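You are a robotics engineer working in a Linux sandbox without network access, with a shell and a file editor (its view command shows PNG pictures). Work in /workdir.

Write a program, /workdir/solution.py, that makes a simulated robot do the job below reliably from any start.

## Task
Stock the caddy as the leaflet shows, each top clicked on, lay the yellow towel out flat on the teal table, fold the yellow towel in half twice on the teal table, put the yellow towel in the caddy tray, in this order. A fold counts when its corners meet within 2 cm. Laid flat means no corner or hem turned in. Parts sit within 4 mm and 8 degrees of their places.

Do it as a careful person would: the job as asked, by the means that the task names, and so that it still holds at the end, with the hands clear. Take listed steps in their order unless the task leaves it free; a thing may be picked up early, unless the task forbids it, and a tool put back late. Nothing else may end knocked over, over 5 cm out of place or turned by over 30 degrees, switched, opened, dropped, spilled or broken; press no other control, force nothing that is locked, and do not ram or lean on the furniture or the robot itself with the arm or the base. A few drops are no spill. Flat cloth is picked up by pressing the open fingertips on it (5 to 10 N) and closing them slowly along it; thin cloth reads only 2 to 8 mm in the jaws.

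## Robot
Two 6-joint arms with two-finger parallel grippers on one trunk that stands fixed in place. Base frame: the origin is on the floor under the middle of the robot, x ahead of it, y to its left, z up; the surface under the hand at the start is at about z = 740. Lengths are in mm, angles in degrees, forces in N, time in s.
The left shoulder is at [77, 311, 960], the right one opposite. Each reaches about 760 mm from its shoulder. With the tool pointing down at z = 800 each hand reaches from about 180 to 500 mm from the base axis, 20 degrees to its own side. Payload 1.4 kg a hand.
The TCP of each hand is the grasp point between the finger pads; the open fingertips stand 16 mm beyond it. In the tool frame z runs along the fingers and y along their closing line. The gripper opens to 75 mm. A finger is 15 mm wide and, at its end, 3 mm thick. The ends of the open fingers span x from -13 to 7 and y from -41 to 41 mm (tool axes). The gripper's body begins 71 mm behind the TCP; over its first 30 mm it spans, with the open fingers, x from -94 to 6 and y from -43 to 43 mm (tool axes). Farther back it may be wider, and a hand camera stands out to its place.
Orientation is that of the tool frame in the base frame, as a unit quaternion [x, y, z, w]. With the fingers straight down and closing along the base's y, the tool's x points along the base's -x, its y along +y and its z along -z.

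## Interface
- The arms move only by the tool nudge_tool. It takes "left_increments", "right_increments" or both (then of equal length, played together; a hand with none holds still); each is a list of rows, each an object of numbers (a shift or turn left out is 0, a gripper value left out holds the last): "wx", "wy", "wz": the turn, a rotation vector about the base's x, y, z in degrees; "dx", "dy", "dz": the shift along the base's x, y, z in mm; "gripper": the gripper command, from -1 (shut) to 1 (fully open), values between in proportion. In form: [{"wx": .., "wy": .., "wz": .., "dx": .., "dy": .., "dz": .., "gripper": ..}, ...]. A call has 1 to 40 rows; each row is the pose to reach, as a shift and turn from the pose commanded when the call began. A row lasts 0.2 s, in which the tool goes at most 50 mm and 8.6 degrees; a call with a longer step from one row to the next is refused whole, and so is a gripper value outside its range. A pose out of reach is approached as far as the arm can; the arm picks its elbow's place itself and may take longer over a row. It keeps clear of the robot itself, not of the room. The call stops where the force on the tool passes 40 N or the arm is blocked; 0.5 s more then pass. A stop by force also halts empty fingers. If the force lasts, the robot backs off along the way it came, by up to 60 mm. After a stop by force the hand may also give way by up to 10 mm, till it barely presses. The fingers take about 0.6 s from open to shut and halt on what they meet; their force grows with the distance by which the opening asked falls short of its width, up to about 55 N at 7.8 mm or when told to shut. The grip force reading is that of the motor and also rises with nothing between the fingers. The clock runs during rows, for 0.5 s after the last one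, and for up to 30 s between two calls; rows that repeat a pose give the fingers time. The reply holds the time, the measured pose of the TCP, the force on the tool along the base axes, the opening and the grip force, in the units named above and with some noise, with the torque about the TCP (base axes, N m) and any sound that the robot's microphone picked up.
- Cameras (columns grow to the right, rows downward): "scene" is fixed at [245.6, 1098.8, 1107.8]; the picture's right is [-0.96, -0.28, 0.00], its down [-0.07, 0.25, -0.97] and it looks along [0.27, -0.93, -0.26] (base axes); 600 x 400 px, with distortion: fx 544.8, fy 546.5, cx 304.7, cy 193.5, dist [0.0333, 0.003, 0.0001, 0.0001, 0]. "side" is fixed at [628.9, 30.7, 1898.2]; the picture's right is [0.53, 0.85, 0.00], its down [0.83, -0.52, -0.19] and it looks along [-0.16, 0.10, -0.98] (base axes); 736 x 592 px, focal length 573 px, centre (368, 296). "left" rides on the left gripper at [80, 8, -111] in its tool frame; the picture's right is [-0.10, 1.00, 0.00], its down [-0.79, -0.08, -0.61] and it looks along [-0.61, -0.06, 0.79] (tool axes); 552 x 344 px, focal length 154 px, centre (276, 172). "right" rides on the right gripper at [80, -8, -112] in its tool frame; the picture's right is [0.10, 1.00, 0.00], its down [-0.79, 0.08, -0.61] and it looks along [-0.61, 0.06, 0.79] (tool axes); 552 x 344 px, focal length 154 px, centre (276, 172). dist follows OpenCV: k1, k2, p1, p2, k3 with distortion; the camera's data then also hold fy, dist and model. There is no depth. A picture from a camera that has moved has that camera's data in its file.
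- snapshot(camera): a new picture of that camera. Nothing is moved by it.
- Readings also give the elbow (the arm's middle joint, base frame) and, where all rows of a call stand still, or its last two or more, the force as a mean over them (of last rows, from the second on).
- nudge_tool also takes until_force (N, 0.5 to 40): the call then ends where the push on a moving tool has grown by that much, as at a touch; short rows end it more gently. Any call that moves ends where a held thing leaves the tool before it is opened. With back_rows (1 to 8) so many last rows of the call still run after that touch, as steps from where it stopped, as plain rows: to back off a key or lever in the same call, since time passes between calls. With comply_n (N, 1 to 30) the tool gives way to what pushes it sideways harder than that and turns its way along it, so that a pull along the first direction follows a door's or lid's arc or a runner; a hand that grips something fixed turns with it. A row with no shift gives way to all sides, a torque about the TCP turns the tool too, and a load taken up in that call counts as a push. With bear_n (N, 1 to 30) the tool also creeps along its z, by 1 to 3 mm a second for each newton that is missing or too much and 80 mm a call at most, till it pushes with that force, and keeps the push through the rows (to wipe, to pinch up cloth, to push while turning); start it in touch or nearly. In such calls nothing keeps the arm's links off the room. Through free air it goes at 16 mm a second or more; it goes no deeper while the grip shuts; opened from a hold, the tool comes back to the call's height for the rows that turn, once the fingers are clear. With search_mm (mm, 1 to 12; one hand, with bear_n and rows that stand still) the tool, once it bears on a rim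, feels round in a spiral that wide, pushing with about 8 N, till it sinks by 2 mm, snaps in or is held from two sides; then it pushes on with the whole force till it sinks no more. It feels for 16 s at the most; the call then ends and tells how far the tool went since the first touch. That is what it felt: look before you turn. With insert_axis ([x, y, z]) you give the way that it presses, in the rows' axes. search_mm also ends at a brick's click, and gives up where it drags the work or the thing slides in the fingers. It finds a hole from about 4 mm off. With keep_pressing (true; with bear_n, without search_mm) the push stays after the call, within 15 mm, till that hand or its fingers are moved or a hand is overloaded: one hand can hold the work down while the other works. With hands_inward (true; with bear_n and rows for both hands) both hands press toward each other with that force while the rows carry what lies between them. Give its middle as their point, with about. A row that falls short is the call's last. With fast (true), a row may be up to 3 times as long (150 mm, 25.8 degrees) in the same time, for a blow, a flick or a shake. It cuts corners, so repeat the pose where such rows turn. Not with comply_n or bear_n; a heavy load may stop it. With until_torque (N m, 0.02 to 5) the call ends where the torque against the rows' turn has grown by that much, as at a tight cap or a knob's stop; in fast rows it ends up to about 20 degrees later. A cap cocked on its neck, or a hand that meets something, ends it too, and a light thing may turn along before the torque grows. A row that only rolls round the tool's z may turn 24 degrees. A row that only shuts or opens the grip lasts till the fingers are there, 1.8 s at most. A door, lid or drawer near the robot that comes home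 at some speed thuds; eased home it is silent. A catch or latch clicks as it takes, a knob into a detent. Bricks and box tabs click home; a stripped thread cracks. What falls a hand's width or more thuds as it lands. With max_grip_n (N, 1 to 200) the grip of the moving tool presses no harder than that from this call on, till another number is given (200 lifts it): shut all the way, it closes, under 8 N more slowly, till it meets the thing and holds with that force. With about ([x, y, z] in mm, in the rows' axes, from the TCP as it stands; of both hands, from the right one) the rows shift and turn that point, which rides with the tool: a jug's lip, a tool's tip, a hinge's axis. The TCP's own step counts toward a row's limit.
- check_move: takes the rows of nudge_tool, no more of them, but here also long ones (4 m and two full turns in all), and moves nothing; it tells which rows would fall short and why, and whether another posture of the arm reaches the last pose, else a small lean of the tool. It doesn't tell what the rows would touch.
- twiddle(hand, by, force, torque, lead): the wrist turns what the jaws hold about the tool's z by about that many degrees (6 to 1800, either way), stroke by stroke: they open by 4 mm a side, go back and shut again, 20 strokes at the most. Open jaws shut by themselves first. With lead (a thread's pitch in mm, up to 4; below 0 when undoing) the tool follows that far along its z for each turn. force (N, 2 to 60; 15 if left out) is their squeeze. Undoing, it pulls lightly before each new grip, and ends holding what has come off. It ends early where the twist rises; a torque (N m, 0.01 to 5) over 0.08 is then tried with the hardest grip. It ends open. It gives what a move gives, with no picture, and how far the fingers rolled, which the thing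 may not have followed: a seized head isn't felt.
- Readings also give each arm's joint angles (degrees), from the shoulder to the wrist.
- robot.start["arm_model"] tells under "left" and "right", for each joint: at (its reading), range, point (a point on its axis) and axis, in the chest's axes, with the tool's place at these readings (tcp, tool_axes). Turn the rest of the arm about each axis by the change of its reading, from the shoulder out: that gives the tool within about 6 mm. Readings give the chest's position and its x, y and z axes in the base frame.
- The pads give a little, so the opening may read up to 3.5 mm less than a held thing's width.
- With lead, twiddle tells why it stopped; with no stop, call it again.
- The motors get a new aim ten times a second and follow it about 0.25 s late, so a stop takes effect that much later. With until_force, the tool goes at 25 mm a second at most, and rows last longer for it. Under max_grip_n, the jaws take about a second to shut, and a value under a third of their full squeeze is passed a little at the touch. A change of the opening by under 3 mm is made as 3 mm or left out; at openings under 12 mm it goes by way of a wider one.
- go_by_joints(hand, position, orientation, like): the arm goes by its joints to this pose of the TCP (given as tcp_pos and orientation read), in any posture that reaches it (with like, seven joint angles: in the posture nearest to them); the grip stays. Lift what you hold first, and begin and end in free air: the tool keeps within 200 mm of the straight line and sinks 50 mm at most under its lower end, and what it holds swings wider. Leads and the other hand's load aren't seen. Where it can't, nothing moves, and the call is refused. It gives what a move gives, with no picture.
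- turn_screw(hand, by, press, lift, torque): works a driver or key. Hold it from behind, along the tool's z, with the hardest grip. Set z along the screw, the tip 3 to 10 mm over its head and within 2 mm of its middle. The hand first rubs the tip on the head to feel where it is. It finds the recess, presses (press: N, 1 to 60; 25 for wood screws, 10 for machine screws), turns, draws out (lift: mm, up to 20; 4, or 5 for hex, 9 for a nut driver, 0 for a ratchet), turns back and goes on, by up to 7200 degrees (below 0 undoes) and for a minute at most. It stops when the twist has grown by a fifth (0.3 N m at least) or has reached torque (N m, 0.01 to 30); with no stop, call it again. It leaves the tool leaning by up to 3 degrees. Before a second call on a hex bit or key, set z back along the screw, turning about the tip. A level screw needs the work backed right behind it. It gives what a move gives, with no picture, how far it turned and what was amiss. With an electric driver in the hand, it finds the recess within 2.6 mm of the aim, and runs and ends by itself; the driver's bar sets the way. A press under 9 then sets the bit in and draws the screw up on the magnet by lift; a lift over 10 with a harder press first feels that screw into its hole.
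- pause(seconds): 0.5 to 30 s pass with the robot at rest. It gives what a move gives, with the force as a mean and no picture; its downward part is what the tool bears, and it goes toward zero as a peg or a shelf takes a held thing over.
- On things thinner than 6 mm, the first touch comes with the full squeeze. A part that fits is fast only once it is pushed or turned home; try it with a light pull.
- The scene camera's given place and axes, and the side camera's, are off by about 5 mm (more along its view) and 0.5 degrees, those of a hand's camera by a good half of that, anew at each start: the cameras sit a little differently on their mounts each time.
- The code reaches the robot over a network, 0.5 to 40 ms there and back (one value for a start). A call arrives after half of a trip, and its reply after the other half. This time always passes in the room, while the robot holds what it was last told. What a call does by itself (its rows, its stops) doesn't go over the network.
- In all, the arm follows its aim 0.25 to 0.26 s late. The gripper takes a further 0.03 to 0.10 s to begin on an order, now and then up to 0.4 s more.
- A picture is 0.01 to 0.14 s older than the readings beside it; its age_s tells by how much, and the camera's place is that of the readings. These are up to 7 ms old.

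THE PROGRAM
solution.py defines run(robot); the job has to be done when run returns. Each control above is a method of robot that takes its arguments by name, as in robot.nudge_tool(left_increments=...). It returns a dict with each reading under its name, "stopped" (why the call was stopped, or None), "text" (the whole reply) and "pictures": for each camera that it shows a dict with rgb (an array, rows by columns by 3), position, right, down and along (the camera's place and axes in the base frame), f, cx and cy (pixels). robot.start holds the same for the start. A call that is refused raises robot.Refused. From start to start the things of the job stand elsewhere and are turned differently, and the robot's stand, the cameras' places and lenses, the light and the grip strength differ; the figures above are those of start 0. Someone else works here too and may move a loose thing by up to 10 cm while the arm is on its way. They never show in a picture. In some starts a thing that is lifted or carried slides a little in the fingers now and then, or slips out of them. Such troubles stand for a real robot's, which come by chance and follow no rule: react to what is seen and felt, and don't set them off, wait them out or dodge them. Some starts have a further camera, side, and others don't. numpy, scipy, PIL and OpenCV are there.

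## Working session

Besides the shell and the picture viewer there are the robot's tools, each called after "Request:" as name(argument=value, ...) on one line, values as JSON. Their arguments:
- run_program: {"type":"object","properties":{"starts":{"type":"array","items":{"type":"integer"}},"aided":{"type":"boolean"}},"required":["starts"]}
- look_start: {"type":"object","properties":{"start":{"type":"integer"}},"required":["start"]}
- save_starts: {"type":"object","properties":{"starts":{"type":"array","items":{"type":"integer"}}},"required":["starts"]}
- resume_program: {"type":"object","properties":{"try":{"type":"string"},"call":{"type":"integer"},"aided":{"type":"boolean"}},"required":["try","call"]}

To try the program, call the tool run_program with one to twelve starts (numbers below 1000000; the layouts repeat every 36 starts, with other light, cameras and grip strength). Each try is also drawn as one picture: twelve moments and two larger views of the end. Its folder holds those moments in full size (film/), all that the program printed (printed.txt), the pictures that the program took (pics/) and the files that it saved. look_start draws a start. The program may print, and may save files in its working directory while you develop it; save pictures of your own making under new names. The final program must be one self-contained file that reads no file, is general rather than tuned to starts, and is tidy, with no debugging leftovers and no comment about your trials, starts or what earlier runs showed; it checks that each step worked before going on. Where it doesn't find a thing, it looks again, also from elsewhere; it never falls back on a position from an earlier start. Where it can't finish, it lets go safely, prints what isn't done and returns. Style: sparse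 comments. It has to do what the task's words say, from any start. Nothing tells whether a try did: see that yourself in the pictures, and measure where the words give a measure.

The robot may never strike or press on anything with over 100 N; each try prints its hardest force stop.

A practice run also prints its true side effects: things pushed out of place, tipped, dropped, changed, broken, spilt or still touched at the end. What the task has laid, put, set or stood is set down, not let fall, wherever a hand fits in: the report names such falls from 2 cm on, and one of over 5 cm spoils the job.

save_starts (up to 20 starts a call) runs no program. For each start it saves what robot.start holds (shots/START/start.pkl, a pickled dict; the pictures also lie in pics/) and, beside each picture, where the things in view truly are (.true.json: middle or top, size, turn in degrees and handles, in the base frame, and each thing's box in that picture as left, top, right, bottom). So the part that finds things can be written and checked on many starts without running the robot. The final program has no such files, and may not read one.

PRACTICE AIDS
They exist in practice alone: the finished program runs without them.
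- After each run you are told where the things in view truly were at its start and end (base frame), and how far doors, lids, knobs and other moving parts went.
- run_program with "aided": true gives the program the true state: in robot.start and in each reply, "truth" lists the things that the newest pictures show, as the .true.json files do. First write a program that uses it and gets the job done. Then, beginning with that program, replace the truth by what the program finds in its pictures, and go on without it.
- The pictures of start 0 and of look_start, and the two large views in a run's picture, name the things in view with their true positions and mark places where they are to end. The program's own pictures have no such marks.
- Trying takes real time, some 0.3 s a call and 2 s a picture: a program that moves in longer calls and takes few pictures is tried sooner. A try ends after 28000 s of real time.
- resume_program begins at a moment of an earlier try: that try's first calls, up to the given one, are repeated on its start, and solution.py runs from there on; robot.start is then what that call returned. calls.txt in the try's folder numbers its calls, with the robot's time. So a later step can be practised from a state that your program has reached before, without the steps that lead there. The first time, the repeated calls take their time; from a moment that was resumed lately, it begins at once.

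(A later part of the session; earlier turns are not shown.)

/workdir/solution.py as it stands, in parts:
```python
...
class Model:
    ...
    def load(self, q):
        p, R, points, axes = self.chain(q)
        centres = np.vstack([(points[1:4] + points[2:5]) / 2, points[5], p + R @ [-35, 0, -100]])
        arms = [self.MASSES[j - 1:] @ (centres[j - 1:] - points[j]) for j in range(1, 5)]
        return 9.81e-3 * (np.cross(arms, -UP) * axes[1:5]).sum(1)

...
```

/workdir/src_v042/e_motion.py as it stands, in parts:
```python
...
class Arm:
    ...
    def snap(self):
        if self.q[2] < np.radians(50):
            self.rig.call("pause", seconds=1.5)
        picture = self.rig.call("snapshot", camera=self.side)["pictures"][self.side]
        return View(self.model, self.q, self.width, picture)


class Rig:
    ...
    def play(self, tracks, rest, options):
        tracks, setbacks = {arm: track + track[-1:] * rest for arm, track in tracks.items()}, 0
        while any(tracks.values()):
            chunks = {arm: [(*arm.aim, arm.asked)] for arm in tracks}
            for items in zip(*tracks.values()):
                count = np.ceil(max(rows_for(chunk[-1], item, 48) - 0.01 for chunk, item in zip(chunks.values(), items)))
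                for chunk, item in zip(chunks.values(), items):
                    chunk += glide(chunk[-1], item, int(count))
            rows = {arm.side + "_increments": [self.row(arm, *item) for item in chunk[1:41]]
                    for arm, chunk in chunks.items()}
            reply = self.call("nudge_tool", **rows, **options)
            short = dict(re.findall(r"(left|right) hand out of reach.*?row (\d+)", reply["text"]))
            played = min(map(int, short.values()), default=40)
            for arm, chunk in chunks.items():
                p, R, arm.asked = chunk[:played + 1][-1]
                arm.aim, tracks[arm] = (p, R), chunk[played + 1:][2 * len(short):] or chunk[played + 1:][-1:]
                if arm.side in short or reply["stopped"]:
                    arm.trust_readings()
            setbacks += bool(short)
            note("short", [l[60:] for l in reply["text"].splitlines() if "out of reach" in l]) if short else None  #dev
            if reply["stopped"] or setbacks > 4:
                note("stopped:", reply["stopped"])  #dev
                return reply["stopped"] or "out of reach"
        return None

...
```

```bash
cd /workdir; cat src/i_towel.py
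```

```text
def tip_of(R):
    """The way from the TCP to the lowest part of the fingertips."""
    x = np.clip(-1.5 - 40 * R[2, 0], -8, 5)
    return np.r_[(R @ [x, 0, TIP])[:2], min((R @ [edge, 0, TIP])[2] for edge in (-8, 5))]


def tip_pose(xy, height, R):
    return at_height(xy, height) - tip_of(R), R


def toward(R, way):
    """The jaws' closing line on the table, in the sense of that way, and shortened where it runs across it."""
    closing = unit(R[:2, 1])
    return closing * np.clip(2 * closing @ way, -1, 1)


class Grip:
    """A pinch at the cloth's rim: the outer finger sweeps the rim against the inner one, which stays at the anchor.

    On a pile of layers the hand leans by the pile's height, so that the outer finger still reaches the table.
    At a level over the table it doesn't press, and takes only what lies higher.
    """

    PRESS = 7.0

    def __init__(self, corner, yaw, tilt, bite, pile=0.0, level=0.0):
        self.corner, self.yaw, self.tilt, self.pile, self.level = corner, yaw, tilt, pile, level
        self.way, self.aligned = toward(attitude(yaw), corner.inward), abs(heading(yaw + 90) @ corner.inward)
        self.bite = bite if self.aligned > 0.85 else max(bite, 34.0)
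        gap = self.bite + 7 + pile / 4
        self.opening = np.hypot(gap, pile)
        self.xy = corner.xy + (self.bite - gap / 2) * corner.inward
        self.anchor = self.xy + gap / 2 * self.way

    def at(self, xy, level=None):
        return Grip(Corner(xy, self.corner.edges), self.yaw, self.tilt, self.bite, self.pile, level or self.level)

    def attitude(self, lean):
        return swung(attitude(self.yaw, self.tilt), unit(self.way), lean)

    def pose(self, height=0.0, opening=None):
        """The tool's pose at that opening, with the outer fingertip at that height."""
        opening = self.opening if opening is None else opening
        lean = np.degrees(np.arcsin(self.pile / max(opening, 19)))
        across, rise = heading(lean)
        height += self.level + (opening / 2 + 3) * rise
        return tip_pose(self.anchor - opening / 2 * across * self.way, height, self.attitude(lean))

    def steps(self):
        """Presses and shuts. On a pile the push helps the outer finger over the table, and eases off under the rim."""
        push = np.r_[0.22 * self.pile * self.way, -self.PRESS] * (self.level == 0)
        steps = [Step(*self.pose(), pace=4)] + [Step(*self.pose(), force=push * UP, rows=rows) for rows in (3, 2)]
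        for width, ease in zip([*np.linspace(self.opening, 13, 5)[1:], 0.0], (0, 0.01, 0.03, 0.05, 0.06)):
            steps.append(Step(*self.pose(0, width), width, (1 - ease * self.pile) * push, rows=1 + (width > 0)))
        return steps


class Handler:
    """Looks at the towel, pinches it, carries it and lets it go."""

    def __init__(self, cell):
        self.cell, self.scene, self.rig = cell, cell.scene, cell.rig
        self.left, self.right = cell.arms
        self.shape, self.views = None, []
        self.last = self.scene.towel.corners.mean(0) if self.scene.towel else self.scene.caddy.xy - [0, 500]

    def outlook(self, arm, points, known, sides, other):
        """The free pose from which the camera shows most of what isn't known of the points, and what it adds."""
        (shift, axes), options = arm.model.eye(), []
        for dx, dy, height in itertools.product((-240, -170, -100, -30), sides, (200, 270)):
            spot = np.maximum(points[:, :2].mean(0) + [dx, dy * arm.sign], [215, -700])
            for turned, tilt in itertools.product(range(-90, 91, 30), (-18, 0, 18, 36)):
                p, R = at_height(spot, height), attitude(arm.radial(spot) + turned, tilt)
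                rays = points - p - R @ shift
                u, v, depth = (rays @ R @ axes).T
                sight = (abs(u) < 1.65 * depth) & (abs(v) < depth) & ((abs(u) > 0.75 * depth) | (v < -0.22 * depth))
                gain = sight * ~Trunk.hides(p + R @ shift, rays) * sharpness(rays) ** 2
                options.append((np.exp(-4 * (known + gain)).mean() + abs(turned) / 3000, p, R, gain))
        for _, p, R, gain in sorted(options, key=lambda option: option[0])[:200]:
            if (arm.model.reaches(p, R, 50) and clearance([(p, R)], OPEN, self.scene.obstacles()) > 25
                    and all(apart(arm.model.body(p, R), body) > 50 for body in other)):
                return (p, R), gain
        return None, 0.0

    def views_of(self, xy, sides=(130, 220)):
        """New views of these places on the table, by both hands where they can."""
        points, goals, known = np.c_[xy, np.full(len(xy), TABLE)], {}, 0.0
        first = self.cell.nearest_arm(xy.mean(0))
        for arm in (first, self.cell.other(first)):
            goal, gain = self.outlook(arm, points, known, sides, [hand.model.body(*goals[hand]) for hand in goals])
            known = known + gain
            if goal:
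                goals[arm] = goal
            else:
                self.cell.park(arm)
        if goals:
            self.cell.go_together(goals)
        return [self.snap(arm) for arm in goals]

    def snap(self, arm):
        view = arm.snap()
        self.scene.register(view)
        return view

    def look(self, reach=200):
        """Finds the towel's whole outline."""
        home = self.scene.caddy.xy - [0, 380]
        for xy in (self.last, home, home - [0, 300], home + [150, -150], self.last):
            grid = Grid(xy - 400, xy + 400, 2)
            self.views = self.views_of(xy + Grid((-reach, -reach), (reach + 1, reach + 1), reach / 4).xy.reshape(-1, 2))
            for more in range(3, -1, -1):
                shape = Shape(self.views, grid, self.scene.caddy)
                if shape.area < 6000 or self.scene.caddy.local(at_height(shape.centre, 0))[1] > -Caddy.HALF[1]:
                    break
                self.shape, self.last, self.scene.towel = shape, shape.centre, Heap(shape.outline)
                hidden = shape.hidden()
                hidden = hidden[hidden[:, 0] > self.cell.near_edge() + 8]
                if len(hidden) < 8 or not more:
                    show(self, "shape")  #dev
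                    return shape
                beyond = hidden[::3] + 50 * unit(hidden[::3] - shape.centre)
                self.views += self.views_of(np.r_[hidden[::3], beyond], (-100, 0, 130, 220))
        raise Failure("the towel is not to be found")

    def grips(self, arm, corner, bite, least=0.0, wanted=None, pile=0.0, tilts=(0, 10, 18, 25, 31, 37, 43, 47)):
        """Ways to pinch a corner, as (cost, grip), the cheapest first."""
        radial, found = arm.radial(corner.xy), []
        obstacles = self.scene.obstacles(self.scene.towel)
        if corner.xy[0] < self.cell.near_edge() + 6:
            return []
        for yaw in bearing(corner.inward) + np.arange(0, 360, 15):
            turned, options = wrap(yaw - radial), []
            for tilt in tilts if abs(turned) < 100 and Grip(corner, yaw, 0, bite).aligned >= least else ():
                grip = Grip(corner, radial + turned, tilt, bite, pile)
                bend = arm.model.bend(*grip.pose())
                room = bend > 24 and min(clearance([grip.pose()], grip.opening, obstacles), clearance(
                    [arm.model.command(*grip.pose(), -grip.PRESS * UP)], grip.opening, [Trunk], table=False) - 7)
                if room > 5:
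                    options.append((0.4 * abs(tilt - tilts[0]) + 0.8 * max(52 - bend, 0) + 0.3 * max(25 - room, 0), grip))
                    if bend > 52:
                        break
            if options:
                cost, grip = min(options, key=lambda option: option[0])
                twist = 0 if wanted is None else max(abs(wrap(yaw - wanted)) - 55, 0) / 4
                found.append((cost + abs(turned) / 25 + 25 * max(0.93 - grip.aligned, 0) + twist, grip))
        return sorted(found, key=lambda item: item[0])

    def pair(self, corners, wanted, bite=None):
        """The best grips of both hands on two corners, and their cost."""
        options = [[(cost, grip, np.vstack([arm.model.body(*grip.pose(height, 0)) for height in (0, 70)]))
                    for cost, grip in self.grips(arm, corner, bite or corner.bite, 0.8 * (corner.angle > 125), wanted)]
                   for arm, corner in zip(self.cell.arms, corners)]
        for left, right in sorted(itertools.product(*options), key=lambda two: two[0][0] + two[1][0]):
            if apart(left[2], right[2]) > 50:
                return left[0] + right[0], {self.left: left[1], self.right: right[1]}
        return np.inf, None

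    def approach(self, grips, refine=None):
        """Brings the open fingers over the grips and looks again. Returns the grips as they are then, or None."""
        goals = {arm: arm.raised(*grip.pose(), TABLE + 100, 0) for arm, grip in grips.items()}
        if None in goals.values() or self.cell.go_together(goals):
            return None
        views = [self.snap(arm) for arm in grips]
        if not all(self.shape.agrees(view, grip.xy) for view, grip in zip(views, grips.values())):
            return None
        shape = Shape(self.views + views, self.shape.grid, self.scene.caddy)
        corners = refine(shape) if refine else shape.corners(165)
        for arm, grip in grips.items():
            nearest = min(corners, key=lambda corner: norm(corner.xy - grip.corner.xy), default=grip.corner)
            note("take", arm.side, "yaw", int(grip.yaw), "tilt", grip.tilt, "al", grip.aligned, "bite", grip.bite, grip.corner.xy, "moved", nearest.xy - grip.corner.xy, "angle", int(nearest.angle), true_corner(self, nearest.xy))  #dev
            grips[arm] = grip.at(nearest.xy) if norm(nearest.xy - grip.corner.xy) < 25 else grip
            arm.trust_readings()
        self.rig.move({arm: [Step(*goals[arm], grip.opening), Step(*grip.pose(14 + grip.pile), pace=14)]
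                       for arm, grip in grips.items()})
        return grips

    def shut(self, grips):
        """Pinches the cloth and lifts it a little; tells whether it is held."""
        for arm in grips:
            arm.trust_readings()
        self.rig.move({arm: grip.steps() for arm, grip in grips.items()}, rest=2)
        note("shut", [(arm.width, arm.pose()[0] - grip.pose(0, 0)[0], arm.force[2]) for arm, grip in grips.items()])  #dev
        self.rig.move({arm: [Step(*grip.pose(0, 0), 0.0, rows=2), Step(*grip.pose(14, 0), pace=7)]
                       for arm, grip in grips.items()})
        held(self, grips, "taken")  #dev
        if self.holds(grips):
            return True
        self.let_go({arm: -grip.corner.inward for arm, grip in grips.items()})
        return False

    def take(self, grips, refine=None):
        """Returns the grips as they were made, or None with the hands empty."""
        grips = self.approach(grips, refine)
        return grips if grips and self.shut(grips) else None

    def take_one(self, arm, options, refine=None):
        self.cell.park(self.cell.other(arm))
        grips = options and self.take({arm: options[0][1]}, refine)
        return grips[arm] if grips else None

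    @staticmethod
    def holds(arms):
        return all(arm.width > 0.4 and arm.asked < 20 for arm in arms)

    def posture(self, arm, xy, height, yaw):
        """The most upright pose that has the fingertips there without stretching the arm."""
        radial, options = arm.radial(xy), []
        upright = attitude(radial + np.clip(wrap(yaw - radial), -104, 104))
        for swing in range(0, int(min(47 + height / 6, 85)), 3):
            pose = tip_pose(xy, height, arm.swung(upright, xy, swing))
            options.append((min(arm.model.bend(*pose), 48), swing, pose))
            if options[-1][0] == 48:
                break
        note("UNREACHED", arm.side, xy, height) if max(option[0] for option in options) < 20 else None  #dev
        return max(options, key=lambda option: option[:2])[2]

    def room(self, poses, opening=34.0):
        return clearance(poses, opening, self.scene.obstacles(self.scene.towel))

    def course(self, arm, places):
        """Poses through (xy, height, yaw) places, with the hand turned aside where it would come near something."""
        options = []
        for aside in (0, 25, -25, 50, -50):
            poses = [self.posture(arm, xy, height, yaw + aside * min(2.5 * (k + 1) / len(places), 1))
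                     for k, (xy, height, yaw) in enumerate(places)]
            options.append((self.room(poses) - abs(aside) / 10, poses))
            if self.room(poses) > 20:
                break
        note("course", arm.side, [round(option[0]) for option in options]) if len(options) > 1 else None  #dev
        return max(options, key=lambda option: option[0])[1]

    def carry(self, courses, pace=22.0, rest=1):
        """Takes the hands through their poses; tells whether the cloth is still held."""
        stopped = self.rig.move({arm: [Step(*pose, pace=pace) for pose in poses] for arm, poses in courses.items()}, rest)
        return self.holds(courses) and not stopped

    def steer(self, paths, pace=22.0, rest=1):
        return self.carry({arm: self.course(arm, places) for arm, places in paths.items()}, pace, rest)

    def tip(self, arm):
        p, R = arm.pose()
        return p + tip_of(R)

    def let_go(self, ways, stroke=0.0, opening=32.0):
        """Opens with the inner finger at rest; that finger then strokes the rim flat, the way the rim points."""
        plans = {}
        for arm, way in ways.items():
            p, R = arm.pose()
            arm.trust_readings()
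            opened = p + np.r_[(opening - arm.width) / 2 * toward(R, way), 1 + opening / 2 * abs(R[2, 1])]
            end = opened + np.r_[stroke * way, 0]
            plans[arm] = [Step(opened, R, opening), Step(opened, R), Step(end, R, pace=6), Step(end + 22 * UP, R, pace=8),
                          Step(*(arm.raised(end, R, end[2] + 70, 0) or (end + 40 * UP, R)), pace=20)]
        self.rig.move(plans, rest=0)

    def slip_off(self, arm, way, slope=0.35, opening=40.0):
        """Lets go with a leaning hand: the upper finger opens, and the lower one is drawn out that way."""
        p, R = arm.pose()
        arm.trust_readings()
        opened = p + (opening - arm.width) / 2 * R[:, 1] * np.sign(R[2, 1])
        out = opened + 32 * np.r_[way, slope]
        arm.move(Step(opened, R, opening, rows=3), Step(opened, R), Step(out, R, pace=6),
                 Step(out + 60 * UP, R, pace=15), rest=0)

    def abandon(self, arms):
        """Lowers what is still held onto the table with one hand, and lets go."""
        note("ABANDON", [(arm.side, arm.width) for arm in arms])  #dev
        holding = [arm for arm in arms if self.holds([arm])][-1:]
        free = {arm: heading(0) for arm in arms if arm not in holding}
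        if free:
            self.let_go(free)
        for arm in holding:
            self.cell.park(self.cell.other(arm))
            tip, yaw = self.tip(arm), bearing(arm.pose()[1][:, 1]) - 90
            xy = np.array([max(tip[0], self.cell.near_edge() + 150), min(tip[1], self.scene.caddy.xy[1] - 280)])
            self.steer({arm: [(xy, max(tip[2] - TABLE, 30), yaw), (xy + [60, 0], 15, yaw)]})
            self.let_go({arm: heading(0)})
            self.last = xy
```

```bash
cd /workdir; sed -n '1,400p' src/a_base.py
```

```text
"""Stock the caddy, lay the towel flat, fold it twice and put it in the tray.

The hand cameras first calibrate both arms against the caddy and the table. All places are
in that calibrated frame (mm), with the table's top at z = TABLE.
"""
import copy
import itertools
import re

import cv2
import numpy as np

TABLE = 740.0
TIP = 16.0
OPEN = 75.0
UP = np.array([0.0, 0.0, 1.0])
DOWN = np.diag([-1.0, 1.0, -1.0])
norm = np.linalg.norm


class Failure(Exception):
    pass


def turn(vector):
    return cv2.Rodrigues(np.asarray(vector, float))[0]


def turn_of(rotation):
    return cv2.Rodrigues(np.ascontiguousarray(rotation))[0].ravel()


def unit(vector):
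    return vector / (norm(vector, axis=-1, keepdims=True) + 1e-12)


def cross(a, b):
    return a[..., 0] * b[..., 1] - a[..., 1] * b[..., 0]


def heading(degrees):
    return np.array([np.cos(np.radians(degrees)), np.sin(np.radians(degrees))])


def bearing(vector):
    return float(np.degrees(np.arctan2(vector[1], vector[0])))


def wrap(degrees, period=360.0):
    return (degrees + period / 2) % period - period / 2


def at_height(xy, height):
    return np.array([xy[0], xy[1], TABLE + height])


def attitude(yaw, tilt=0.0, lean=0.0):
    """The tool with its back toward yaw, its fingers swung that way by tilt and leftward by lean."""
    yaw, tilt, lean = np.radians([yaw, tilt, lean])
    return turn([0, 0, yaw]) @ turn([0, -tilt, 0]) @ turn([lean, 0, 0]) @ DOWN


def swung(R, way, degrees):
    """The attitude with its fingers swung that way."""
    return turn(np.radians(degrees) * np.array([way[1], -way[0], 0])) @ R


def rings(profile, count=40):
    angles = np.linspace(0, 2 * np.pi, count, endpoint=False)
    return np.vstack([np.c_[r * np.cos(angles), r * np.sin(angles), np.full(count, z)] for r, z in profile])


def line(a, b, count, margin=0.0):
    return np.asarray(a, float) + np.linspace(margin, 1 - margin, count)[:, None] * np.subtract(b, a)


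def hand_points(opening):
    """Points on the fingers, the gripper's body, the wrist and the camera, in the tool frame."""
    points = []
    for z, front, thick in ((16, -8, 3), (7, -15, 5), (-4, -22, 7), (-14, -31, 10), (-24, -40, 14), (-39, -62, 20),
                            (-50, -92, 25), (-66, -92, 25)):
        points += [(x, side * (opening / 2 + y), z) for x in np.linspace(front, 5, 2 + (5 - front) // 14)
                   for y in (0, thick) for side in (-1, 1)]
    points += [(x, y, z) for x in np.linspace(-94, 6, 7) for y in np.linspace(-45, 45, 6) for z in (-66, -90)]
    points += [(x, y, z) for x in (40, 72, 88, 104) for y in (-20, 0, 20) for z in (-102, -118, -134)]
    return np.vstack([points, rings([(32, -115), (32, -140), (32, -165)], 10) - [44, 0, 0],
                      rings([(50, -180), (50, -220)], 12) - [65, 0, 0]])


class Model:
    """An arm's kinematics, with the errors of its joint readings, its camera mount and its base."""

    JOINTS = [0, 1, 3, 4, 5, 6]
    # Joint offsets, mount shift, mount turn, base shift, base tilt, sag of four joints per N m.
    MEAN = np.r_[np.zeros(16), np.radians([-0.9, 0.04, 0.0, 0.35, 0.6])]
    SPREAD = np.r_[np.radians([0.5, 0.7, 0.7, 3, 3, 3]), 3.5, 3, 3.5, np.radians([0.35] * 3), 12, 4, 4,
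                   np.radians([0.25, 0.4, 0.04, 0.04, 0.3, 0.4])]
    PLAY = np.radians([0.1, 0.05, 0.05, 0.07, 0.07, 0.07])
    MASSES = np.array([1.4, 1.0, 0.4, 0.4, 0.9])
    STIFFNESS = np.array([78.0, 78.0, 78.0, 11.0, 10.0, 10.0])

    def __init__(self, start, side):
        told, chest = start["arm_model"][side], np.array(start["chest position"]).round()
        self.zero = np.radians(told["at"])[self.JOINTS]
        self.limits = np.radians(np.add(told["range"], [3, -3]))[self.JOINTS].T
        self.points = np.array(told["point"])[self.JOINTS] + chest
        self.axes = unit(np.array(told["axis"])[self.JOINTS])
        self.tcp = np.array(told["tcp"]) + chest
        self.frame = turn(turn_of(np.array(told["tool_axes"]).T))
        self.base = self.points[0]
        picture = start["pictures"][side]
        p, R = self.chain(np.radians(start[side + "_joint angles"])[self.JOINTS])[:2]
        self.mount = (picture["position"] - p) @ R
        self.mount_axes = R.T @ turn(turn_of(np.column_stack([picture[k] for k in ("right", "down", "along")])))
        self.errors = self.MEAN.copy()
        self.fingers = None

    def chain(self, q):
        R, t, points, axes = np.eye(3), np.zeros(3), [], []
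        for point, axis, angle in zip(self.points, self.axes, q - self.zero):
            points.append(R @ point + t)
            axes.append(R @ axis)
            step = turn(axis * angle)
            t, R = t + R @ (point - step @ point), R @ step
        return R @ self.tcp + t, R @ self.frame, np.array(points), np.array(axes)

    def load(self, q):
        p, R, points, axes = self.chain(q)
        centres = np.vstack([(points[1:4] + points[2:5]) / 2, points[5], p + R @ [-35, 0, -100]])
        arms = [self.MASSES[j - 1:] @ (centres[j - 1:] - points[j]) for j in range(1, 5)]
        return 9.81e-3 * (np.cross(arms, -UP) * axes[1:5]).sum(1)

    def offsets(self, q):
        return self.errors[:6] + np.r_[0, self.errors[17:] * self.load(q), 0]

    def tool(self, q):
        p, R = self.chain(q + self.offsets(q))[:2]
        tilt = turn([*self.errors[15:17], 0])
        return self.base + self.errors[12:15] + tilt @ (p - self.base), tilt @ R

    def eye(self):
        """The camera's place and axes in the tool frame."""
        return self.mount + self.errors[6:9], turn(self.errors[9:12]) @ self.mount_axes

    def camera(self, q):
        """The camera's pose, and how its shift and turn follow from the errors."""
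        (p, R), (shift, axes) = self.tool(q), self.eye()
        place = p + R @ shift
        read, frame, points, spins = self.chain(q + self.errors[:6])
        joints = np.r_[np.cross(spins, read + frame @ shift - points).T, spins.T]
        slope = np.zeros((6, len(self.errors)))
        slope[:, :6], slope[:, 17:] = joints, joints[:, 1:5] * self.load(q)
        slope[:3, 6:9], slope[3:, 9:12], slope[:3, 12:15] = R, R, np.eye(3)
        slope[:, 15:17] = np.r_[np.cross(np.eye(3)[:2], place - self.base).T, np.eye(3)[:, :2]]
        return place, R @ axes, slope

    def solve(self, p, R, limits, q=None):
        """Joint angles for a pose, and by how much they miss it. At a joint's end the attitude gives way first."""
        if q is None:
            radial, way = bearing(p - self.base), self.axes[0, 2]
            swing = np.degrees(np.arctan2(R[:2, 2] @ heading(radial), -R[2, 2]))
            q = np.radians([way * radial, 50, 90, 50 - swing, 90, way * wrap(radial + 90 - bearing(R[:, 1]))])
        for _ in range(40):
            q = np.clip(q, *limits)
            got, frame, points, axes = self.chain(q)
            miss = np.r_[p - got, 200 * turn_of(R @ frame.T)]
            J = np.r_[np.cross(axes, got - points).T, 200 * axes.T]
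            step = np.linalg.solve(J.T @ J + 25 * np.eye(6), J.T @ miss)
            stuck = np.where(step < 0, q <= limits[0], q >= limits[1])
            if stuck.any():
                weights = np.repeat([1, 0.2], 3)
                J = J * weights[:, None] * ~stuck
                step = np.linalg.solve(J.T @ J + 25 * np.eye(6), J.T @ (weights * miss))
            if norm(step) < 1e-4:
                break
            q = q + step * min(1, 0.4 / np.abs(step).max())
        return np.clip(q, *limits), norm(miss)

    def joints(self, p, R):
        """The joint readings that bring the tool to this pose, and by how much they miss it."""
        tilt = turn([*self.errors[15:17], 0])
        q, miss = self.solve(self.base + tilt.T @ (p - self.base - self.errors[12:15]), tilt.T @ R,
                             self.limits + self.errors[:6])
        return q - self.offsets(q - self.errors[:6]), miss

    def attainable(self, track):
        """The commanded (place, attitude, opening) items, kept within the joints' ranges."""
        q, items = None, []
        for p, R, opening in track:
            q, miss = self.solve(p, R, self.limits, q)
            items.append((p, R, opening) if miss < 0.5 else (*self.chain(q)[:2], opening))
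        return items

    def bend(self, p, R):
        """The elbow's angle at this pose, or 0 where it is out of reach. A stretched arm shakes and reads badly."""
        q, miss = self.joints(p, R)
        return np.degrees(q[2]) * (miss < 0.5)

    def reaches(self, p, R, bend=25.0):
        return self.bend(p, R) > bend

    def body(self, p, R):
        """Points on the hand and on the forearm at this pose."""
        elbow, wrist = self.chain(self.joints(p, R)[0])[2][2:4]
        around = rings([(70, 0), (45, 55), (45, -55)], 8)
        return np.vstack([p + hand_points(50) @ R.T, (line(elbow, wrist, 6)[:, None] + around).reshape(-1, 3)])

    def command(self, p, R, force=None):
        """The pose to ask for, so that the soft joints rest at (p, R) and push with that force."""
        q = self.joints(p, R)[0]
        if force is not None:
            got, _, points, axes = self.chain(q)
            q = q + 1e-3 * np.cross(axes, got - points) @ force / self.STIFFNESS
        return self.chain(q)[:2]
```

```bash
cd /workdir; sed -n '215,290p' runs/043_start459/calls.txt | tr '\n' ';' | sed 's/nudge_tool/n/g; s/snapshot/S/g'; echo; ls runs/043_start459/pics | grep png | sed -n '60,120p' | tr '\n' ' '; echo; cat runs/043_start459/pics/$(ls runs/043_start459/pics | grep json | sed -n 100p); echo; ls runs/043_start457/pics | grep png | sed -n '25,110p' | tr '\n' ' '; nproc
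```

```text
215 346.1 s n;216 350.8 s n;217 351.9 s n;218 353.1 s n;219 354.4 s n;220 355.8 s n;221 357.2 s n;222 358.5 s n;223 359.9 s n;224 361.2 s n;225 362.6 s n;226 366.8 s n;227 372.4 s n;228 375.3 s n;229 379.2 s n;230 379.2 s S;231 379.2 s S;232 383.3 s n;233 383.3 s S;234 383.4 s S;235 387.5 s n;236 387.5 s S;237 387.5 s S;238 393.2 s n;239 393.2 s S;240 395.3 s pause;241 395.3 s S;242 397.6 s n;243 402.2 s n;244 403.9 s n;245 407.9 s n;246 409.3 s n;247 410.6 s n;248 413.0 s n;249 419.4 s n;250 422.4 s n;251 425.4 s n;252 425.5 s S;253 425.5 s S;254 430.8 s n;255 430.8 s S;256 430.8 s S;257 437.9 s n;258 439.9 s pause;259 439.9 s S;260 442.0 s pause;261 442.0 s S;262 444.9 s n;263 446.0 s n;264 446.7 s n;265 447.5 s n;266 448.2 s n;267 448.9 s n;268 450.2 s n;269 451.4 s n;270 452.6 s n;271 453.9 s n;272 455.1 s n;273 457.5 s n;274 460.8 s n;275 460.8 s S;276 462.8 s pause;277 462.9 s S;278 463.9 s n;279 464.6 s n;280 465.3 s n;281 466.1 s n;282 466.9 s n;283 466.9 s S;284 468.9 s pause;285 468.9 s S;286 471.1 s n;287 471.8 s n;288 472.6 s n;289 473.3 s n;290 474.0 s n;
1121_left.png 1128_right.png 1139_right.png 1141_left.png 1148_right.png 1159_right.png 115_left.png 1161_left.png 1169_right.png 117_left.png 1180_right.png 1182_left.png 1189_right.png 119_left.png 1200_right.png 1202_left.png 1209_right.png 1220_right.png 1222_left.png 1229_right.png 1241_right.png 1243_left.png 1249_right.png 124_left.png 1251_left.png 1258_right.png 1269_right.png 126_left.png 1271_left.png 1278_right.png 1289_right.png 128_left.png 1291_left.png 1298_right.png 1309_right.png 1312_left.png 1319_right.png 132_left.png 1330_right.png 1332_left.png 1339_right.png 1350_right.png 1352_left.png 1359_right.png 135_left.png 1370_right.png 1372_left.png 1379_right.png 137_left.png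 1391_right.png 1393_left.png 139_left.png 1400_right.png 1411_right.png 1413_left.png 141_left.png 1420_right.png 1431_right.png 1433_left.png 143_left.png 1440_right.png 
{"position": [262.8, -178.0, 1052.4], "right": [-0.5839, 0.8119, 0.0027], "down": [0.6393, 0.4577, 0.618], "along": [0.5005, 0.3626, -0.7862], "f": 153.9, "cx": 276.0, "cy": 172.0, "age_s": 0.034}
048_left.png 052_left.png 054_left.png 056_left.png 061_left.png 065_left.png 067_left.png 070_left.png 073_left.png 077_left.png 079_left.png 081_left.png 083_left.png 092_left.png 094_left.png 096_left.png 100_left.png 104_left.png 106_left.png 108_left.png 113_left.png 115_left.png 117_left.png 122_left.png 126_left.png 128_left.png 130_left.png 144_left.png 146_left.png 148_left.png 150_left.png 152_left.png 157_left.png 159_left.png 161_left.png 163_left.png 165_left.png 179_left.png 181_left.png 183_left.png 188_left.png 190_left.png 192_left.png 197_left.png 199_left.png 201_left.png 203_left.png 209_left.png 213_left.png 215_left.png 219_left.png 222_left.png 224_left.png 226_left.png 239_left.png 241_left.png 243_left.png 248_left.png 250_left.png 252_left.png 257_left.png 259_left.png 261_left.png 266_left.png 268_left.png 270_left.png 272_left.png 274_left.png 279_left.png 281_left.png 283_left.png 289_left.png 293_left.png 295_left.png 298_left.png 301_left.png 303_left.png 305_left.png 307_left.png 320_left.png 322_left.png 324_left.png 326_left.png 330_left.png 333_left.png 335_left.png 2
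```

```bash
cd /workdir; ls -la --time-style=full-iso runs/043_start*/calls.txt runs/042_start431/calls.txt solution.py | awk '{print $7, $9}'; for d in runs/043_start*; do echo -n "$d "; tail -1 $d/calls.txt; done
python3 - <<'E'
import json,glob,os,re,numpy as np,cv2
d='runs/043_start459/pics/'
fs=sorted(glob.glob(d+'*.json'),key=lambda f:int(os.path.basename(f).split('_')[0]))
for f in fs:
    n=int(os.path.basename(f).split('_')[0])
    if 250<n<350:
        j=json.load(open(f)); print(os.path.basename(f),j['position'],j['along'],j['right'])
d='runs/043_start457/pics/'
fs=sorted(glob.glob(d+'*_left.png'),key=lambda f:int(os.path.basename(f).split('_')[0]))
sel=[f for f in fs if 100<=int(os.path.basename(f).split('_')[0])<=243]
ims=[]
for f in sel:
    im=cv2.imread(f)[70:270,166:386].copy()
    cv2.putText(im,os.path.basename(f)[:3],(2,14),0,0.5,(0,255,255),1); ims.append(im)
while len(ims)%7: ims.append(ims[0]*0)
cv2.imwrite('/tmp/m457.png',np.vstack([np.hstack(ims[i:i+7]) for i in range(0,len(ims),7)]))
E
sed -n '100,250p' runs/043_start457/calls.txt | tr '\n' ';' | sed 's/nudge_tool/n/g; s/snapshot/S/g'; ls runs/043_start459/film
```

```text
00:00:00.000000000 runs/042_start431/calls.txt
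00:00:00.000000000 runs/043_start434/calls.txt
00:00:00.000000000 runs/043_start436/calls.txt
00:00:00.000000000 runs/043_start444/calls.txt
00:00:00.000000000 runs/043_start447/calls.txt
00:00:00.000000000 runs/043_start448/calls.txt
00:00:00.000000000 runs/043_start450/calls.txt
00:00:00.000000000 runs/043_start454/calls.txt
00:00:00.000000000 runs/043_start457/calls.txt
00:00:00.000000000 runs/043_start459/calls.txt
00:00:00.000000000 runs/043_start462/calls.txt
00:00:00.000000000 runs/043_start464/calls.txt
00:00:00.000000000 runs/043_start465/calls.txt
23:08:01.521024136 solution.py
runs/043_start434 325 567.5 s nudge_tool
runs/043_start436 313 559.2 s nudge_tool
runs/043_start444 429 857.9 s nudge_tool
runs/043_start447 324 591.5 s nudge_tool
runs/043_start448 348 657.5 s nudge_tool
runs/043_start450 262 471.9 s nudge_tool
runs/043_start454 335 639.2 s nudge_tool
runs/043_start457 745 1370.5 s nudge_tool
runs/043_start459 1430 1567.8 s nudge_tool
runs/043_start462 292 493.7 s nudge_tool
runs/043_start464 335 610.9 s nudge_tool
runs/043_start465 532 1134.2 s nudge_tool
265_right.json [330.3, -347.8, 1092.8] [0.6909, 0.4623, -0.5558] [-0.5707, 0.8207, -0.0268]
266_left.json [329.8, 64.0, 985.7] [0.6866, -0.6763, -0.2671] [0.7037, 0.7104, 0.0104]
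268_right.json [184.5, -72.0, 1026.4] [0.7971, -0.2217, -0.5616] [0.2685, 0.9632, 0.001]
269_left.json [176.1, 135.0, 1092.5] [0.7987, -0.1948, -0.5694] [0.2287, 0.9734, -0.0122]
271_right.json [156.1, -338.9, 980.2] [0.8998, -0.3328, -0.2823] [0.3329, 0.9417, -0.0491]
272_left.json [225.8, -38.3, 1054.7] [0.371, -0.8887, -0.2696] [0.9237, 0.3831, 0.0079]
275_left.json [250.2, 107.0, 954.2] [0.5715, -0.2188, -0.7909] [0.3203, 0.9469, -0.0305]
277_right.json [557.0, -231.2, 955.2] [-0.1336, 0.5995, -0.7891] [-0.974, -0.2265, -0.0071]
289_right.json [359.4, -326.0, 984.1] [0.7366, 0.6172, -0.2763] [-0.6511, 0.7578, -0.0431]
290_left.json [353.4, 95.9, 984.0] [0.7528, -0.5966, -0.2779] [0.6238, 0.7815, 0.012]
292_left.json [451.7, 93.4, 1075.0] [0.152, 0.2853, -0.9463] [-0.9054, 0.4242, -0.0175]
293_right.json [505.3, -204.8, 1054.9] [-0.2583, 0.5604, -0.7869] [-0.9046, -0.4262, -0.0066]
296_left.json [538.9, 116.1, 886.8] [0.7994, -0.5693, -0.1919] [0.5819, 0.8133, 0.0115]
299_right.json [540.6, -339.1, 889.4] [0.7813, 0.512, -0.357] [-0.56, 0.8276, -0.0387]
313_right.json [379.5, -312.4, 1094.8] [0.6313, 0.5412, -0.5555] [-0.6604, 0.7507, -0.0192]
315_left.json [504.2, 141.8, 981.1] [0.7812, -0.5671, -0.2612] [0.587, 0.8096, -0.0018]
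322_right.json [317.0, -291.7, 1090.2] [0.7125, 0.4259, -0.5578] [-0.5232, 0.8521, -0.0177]
324_left.json [490.7, 140.4, 1000.5] [0.7658, -0.5768, -0.2843] [0.5993, 0.8005, -0.0095]
331_right.json [256.4, -237.0, 1052.3] [0.2848, 0.5538, -0.7824] [-0.8898, 0.4564, -0.0009]
342_right.json [385.4, -302.7, 1083.5] [0.6194, 0.5454, -0.5648] [-0.6745, 0.7378, -0.0272]
344_left.json [497.4, 136.6, 985.6] [0.7874, -0.5513, -0.2759] [0.5736, 0.8192, -0.0]
100 133.7 s n;101 134.7 s n;102 141.2 s n;103 141.2 s S;104 142.3 s n;105 144.6 s n;106 144.7 s S;107 146.0 s n;108 146.0 s S;109 147.4 s n;110 147.4 s S;111 149.9 s n;112 166.9 s n;113 168.2 s n;114 169.6 s n;115 170.9 s n;116 172.3 s n;117 173.6 s n;118 174.9 s n;119 176.1 s n;120 177.9 s n;121 177.9 s S;122 179.2 s n;123 179.2 s S;124 180.3 s n;125 180.4 s S;126 181.5 s n;127 181.5 s S;128 182.7 s n;129 182.7 s S;130 185.0 s n;131 201.8 s n;132 203.3 s n;133 203.4 s S;134 205.5 s n;135 205.5 s S;136 206.6 s n;137 206.7 s S;138 207.8 s n;139 207.8 s S;140 209.0 s n;141 209.0 s S;142 211.2 s n;143 217.3 s n;144 218.7 s n;145 220.1 s n;146 221.4 s n;147 222.8 s n;148 224.1 s n;149 225.5 s n;150 226.8 s n;151 228.0 s n;152 229.7 s n;153 229.8 s S;154 230.9 s n;155 230.9 s S;156 232.0 s n;157 232.1 s S;158 234.6 s n;159 251.3 s n;160 252.9 s n;161 252.9 s S;162 254.4 s n;163 254.5 s S;164 255.8 s n;165 255.8 s S;166 258.3 s n;167 275.2 s n;168 276.8 s n;169 276.8 s S;170 278.9 s n;171 279.0 s S;172 280.1 s n;173 280.1 s S;174 281.2 s n;175 281.2 s S;176 283.7 s n;177 300.5 s n;178 302.0 s n;179 305.0 s n;180 305.1 s S;181 307.2 s n;182 310.6 s n;183 311.9 s n;184 312.0 s S;185 313.5 s n;186 313.6 s S;187 314.7 s n;188 316.8 s n;189 316.9 s S;190 317.9 s n;191 320.2 s n;192 320.3 s S;193 321.6 s n;194 321.6 s S;195 322.7 s n;196 322.8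 s S;197 325.3 s n;198 328.5 s n;199 329.8 s n;200 331.2 s n;201 332.5 s n;202 333.9 s n;203 335.2 s n;204 336.6 s n;205 337.9 s n;206 339.3 s n;207 341.1 s n;208 341.1 s S;209 342.4 s n;210 342.4 s S;211 343.7 s n;212 343.7 s S;213 346.2 s n;214 362.9 s n;215 364.3 s n;216 364.4 s S;217 366.2 s n;218 366.3 s S;219 367.3 s n;220 367.4 s S;221 369.8 s n;222 386.6 s n;223 388.1 s n;224 388.2 s S;225 390.1 s n;226 390.1 s S;227 391.2 s n;228 391.2 s S;229 393.7 s n;230 410.4 s n;231 412.0 s n;232 412.0 s S;233 414.6 s n;234 414.6 s S;235 415.7 s n;236 415.7 s S;237 416.8 s n;238 416.8 s S;239 417.9 s n;240 417.9 s S;241 420.2 s n;242 436.9 s n;243 438.3 s n;244 438.3 s S;245 440.6 s n;246 440.6 s S;247 441.7 s n;248 441.8 s S;249 444.3 s n;250 461.0 s n;00_0s.png
01_65s.png
02_103s.png
03_166s.png
04_238s.png
05_393s.png
06_545s.png
07_787s.png
08_920s.png
09_1132s.png
10_1324s.png
11_1568s.png
```

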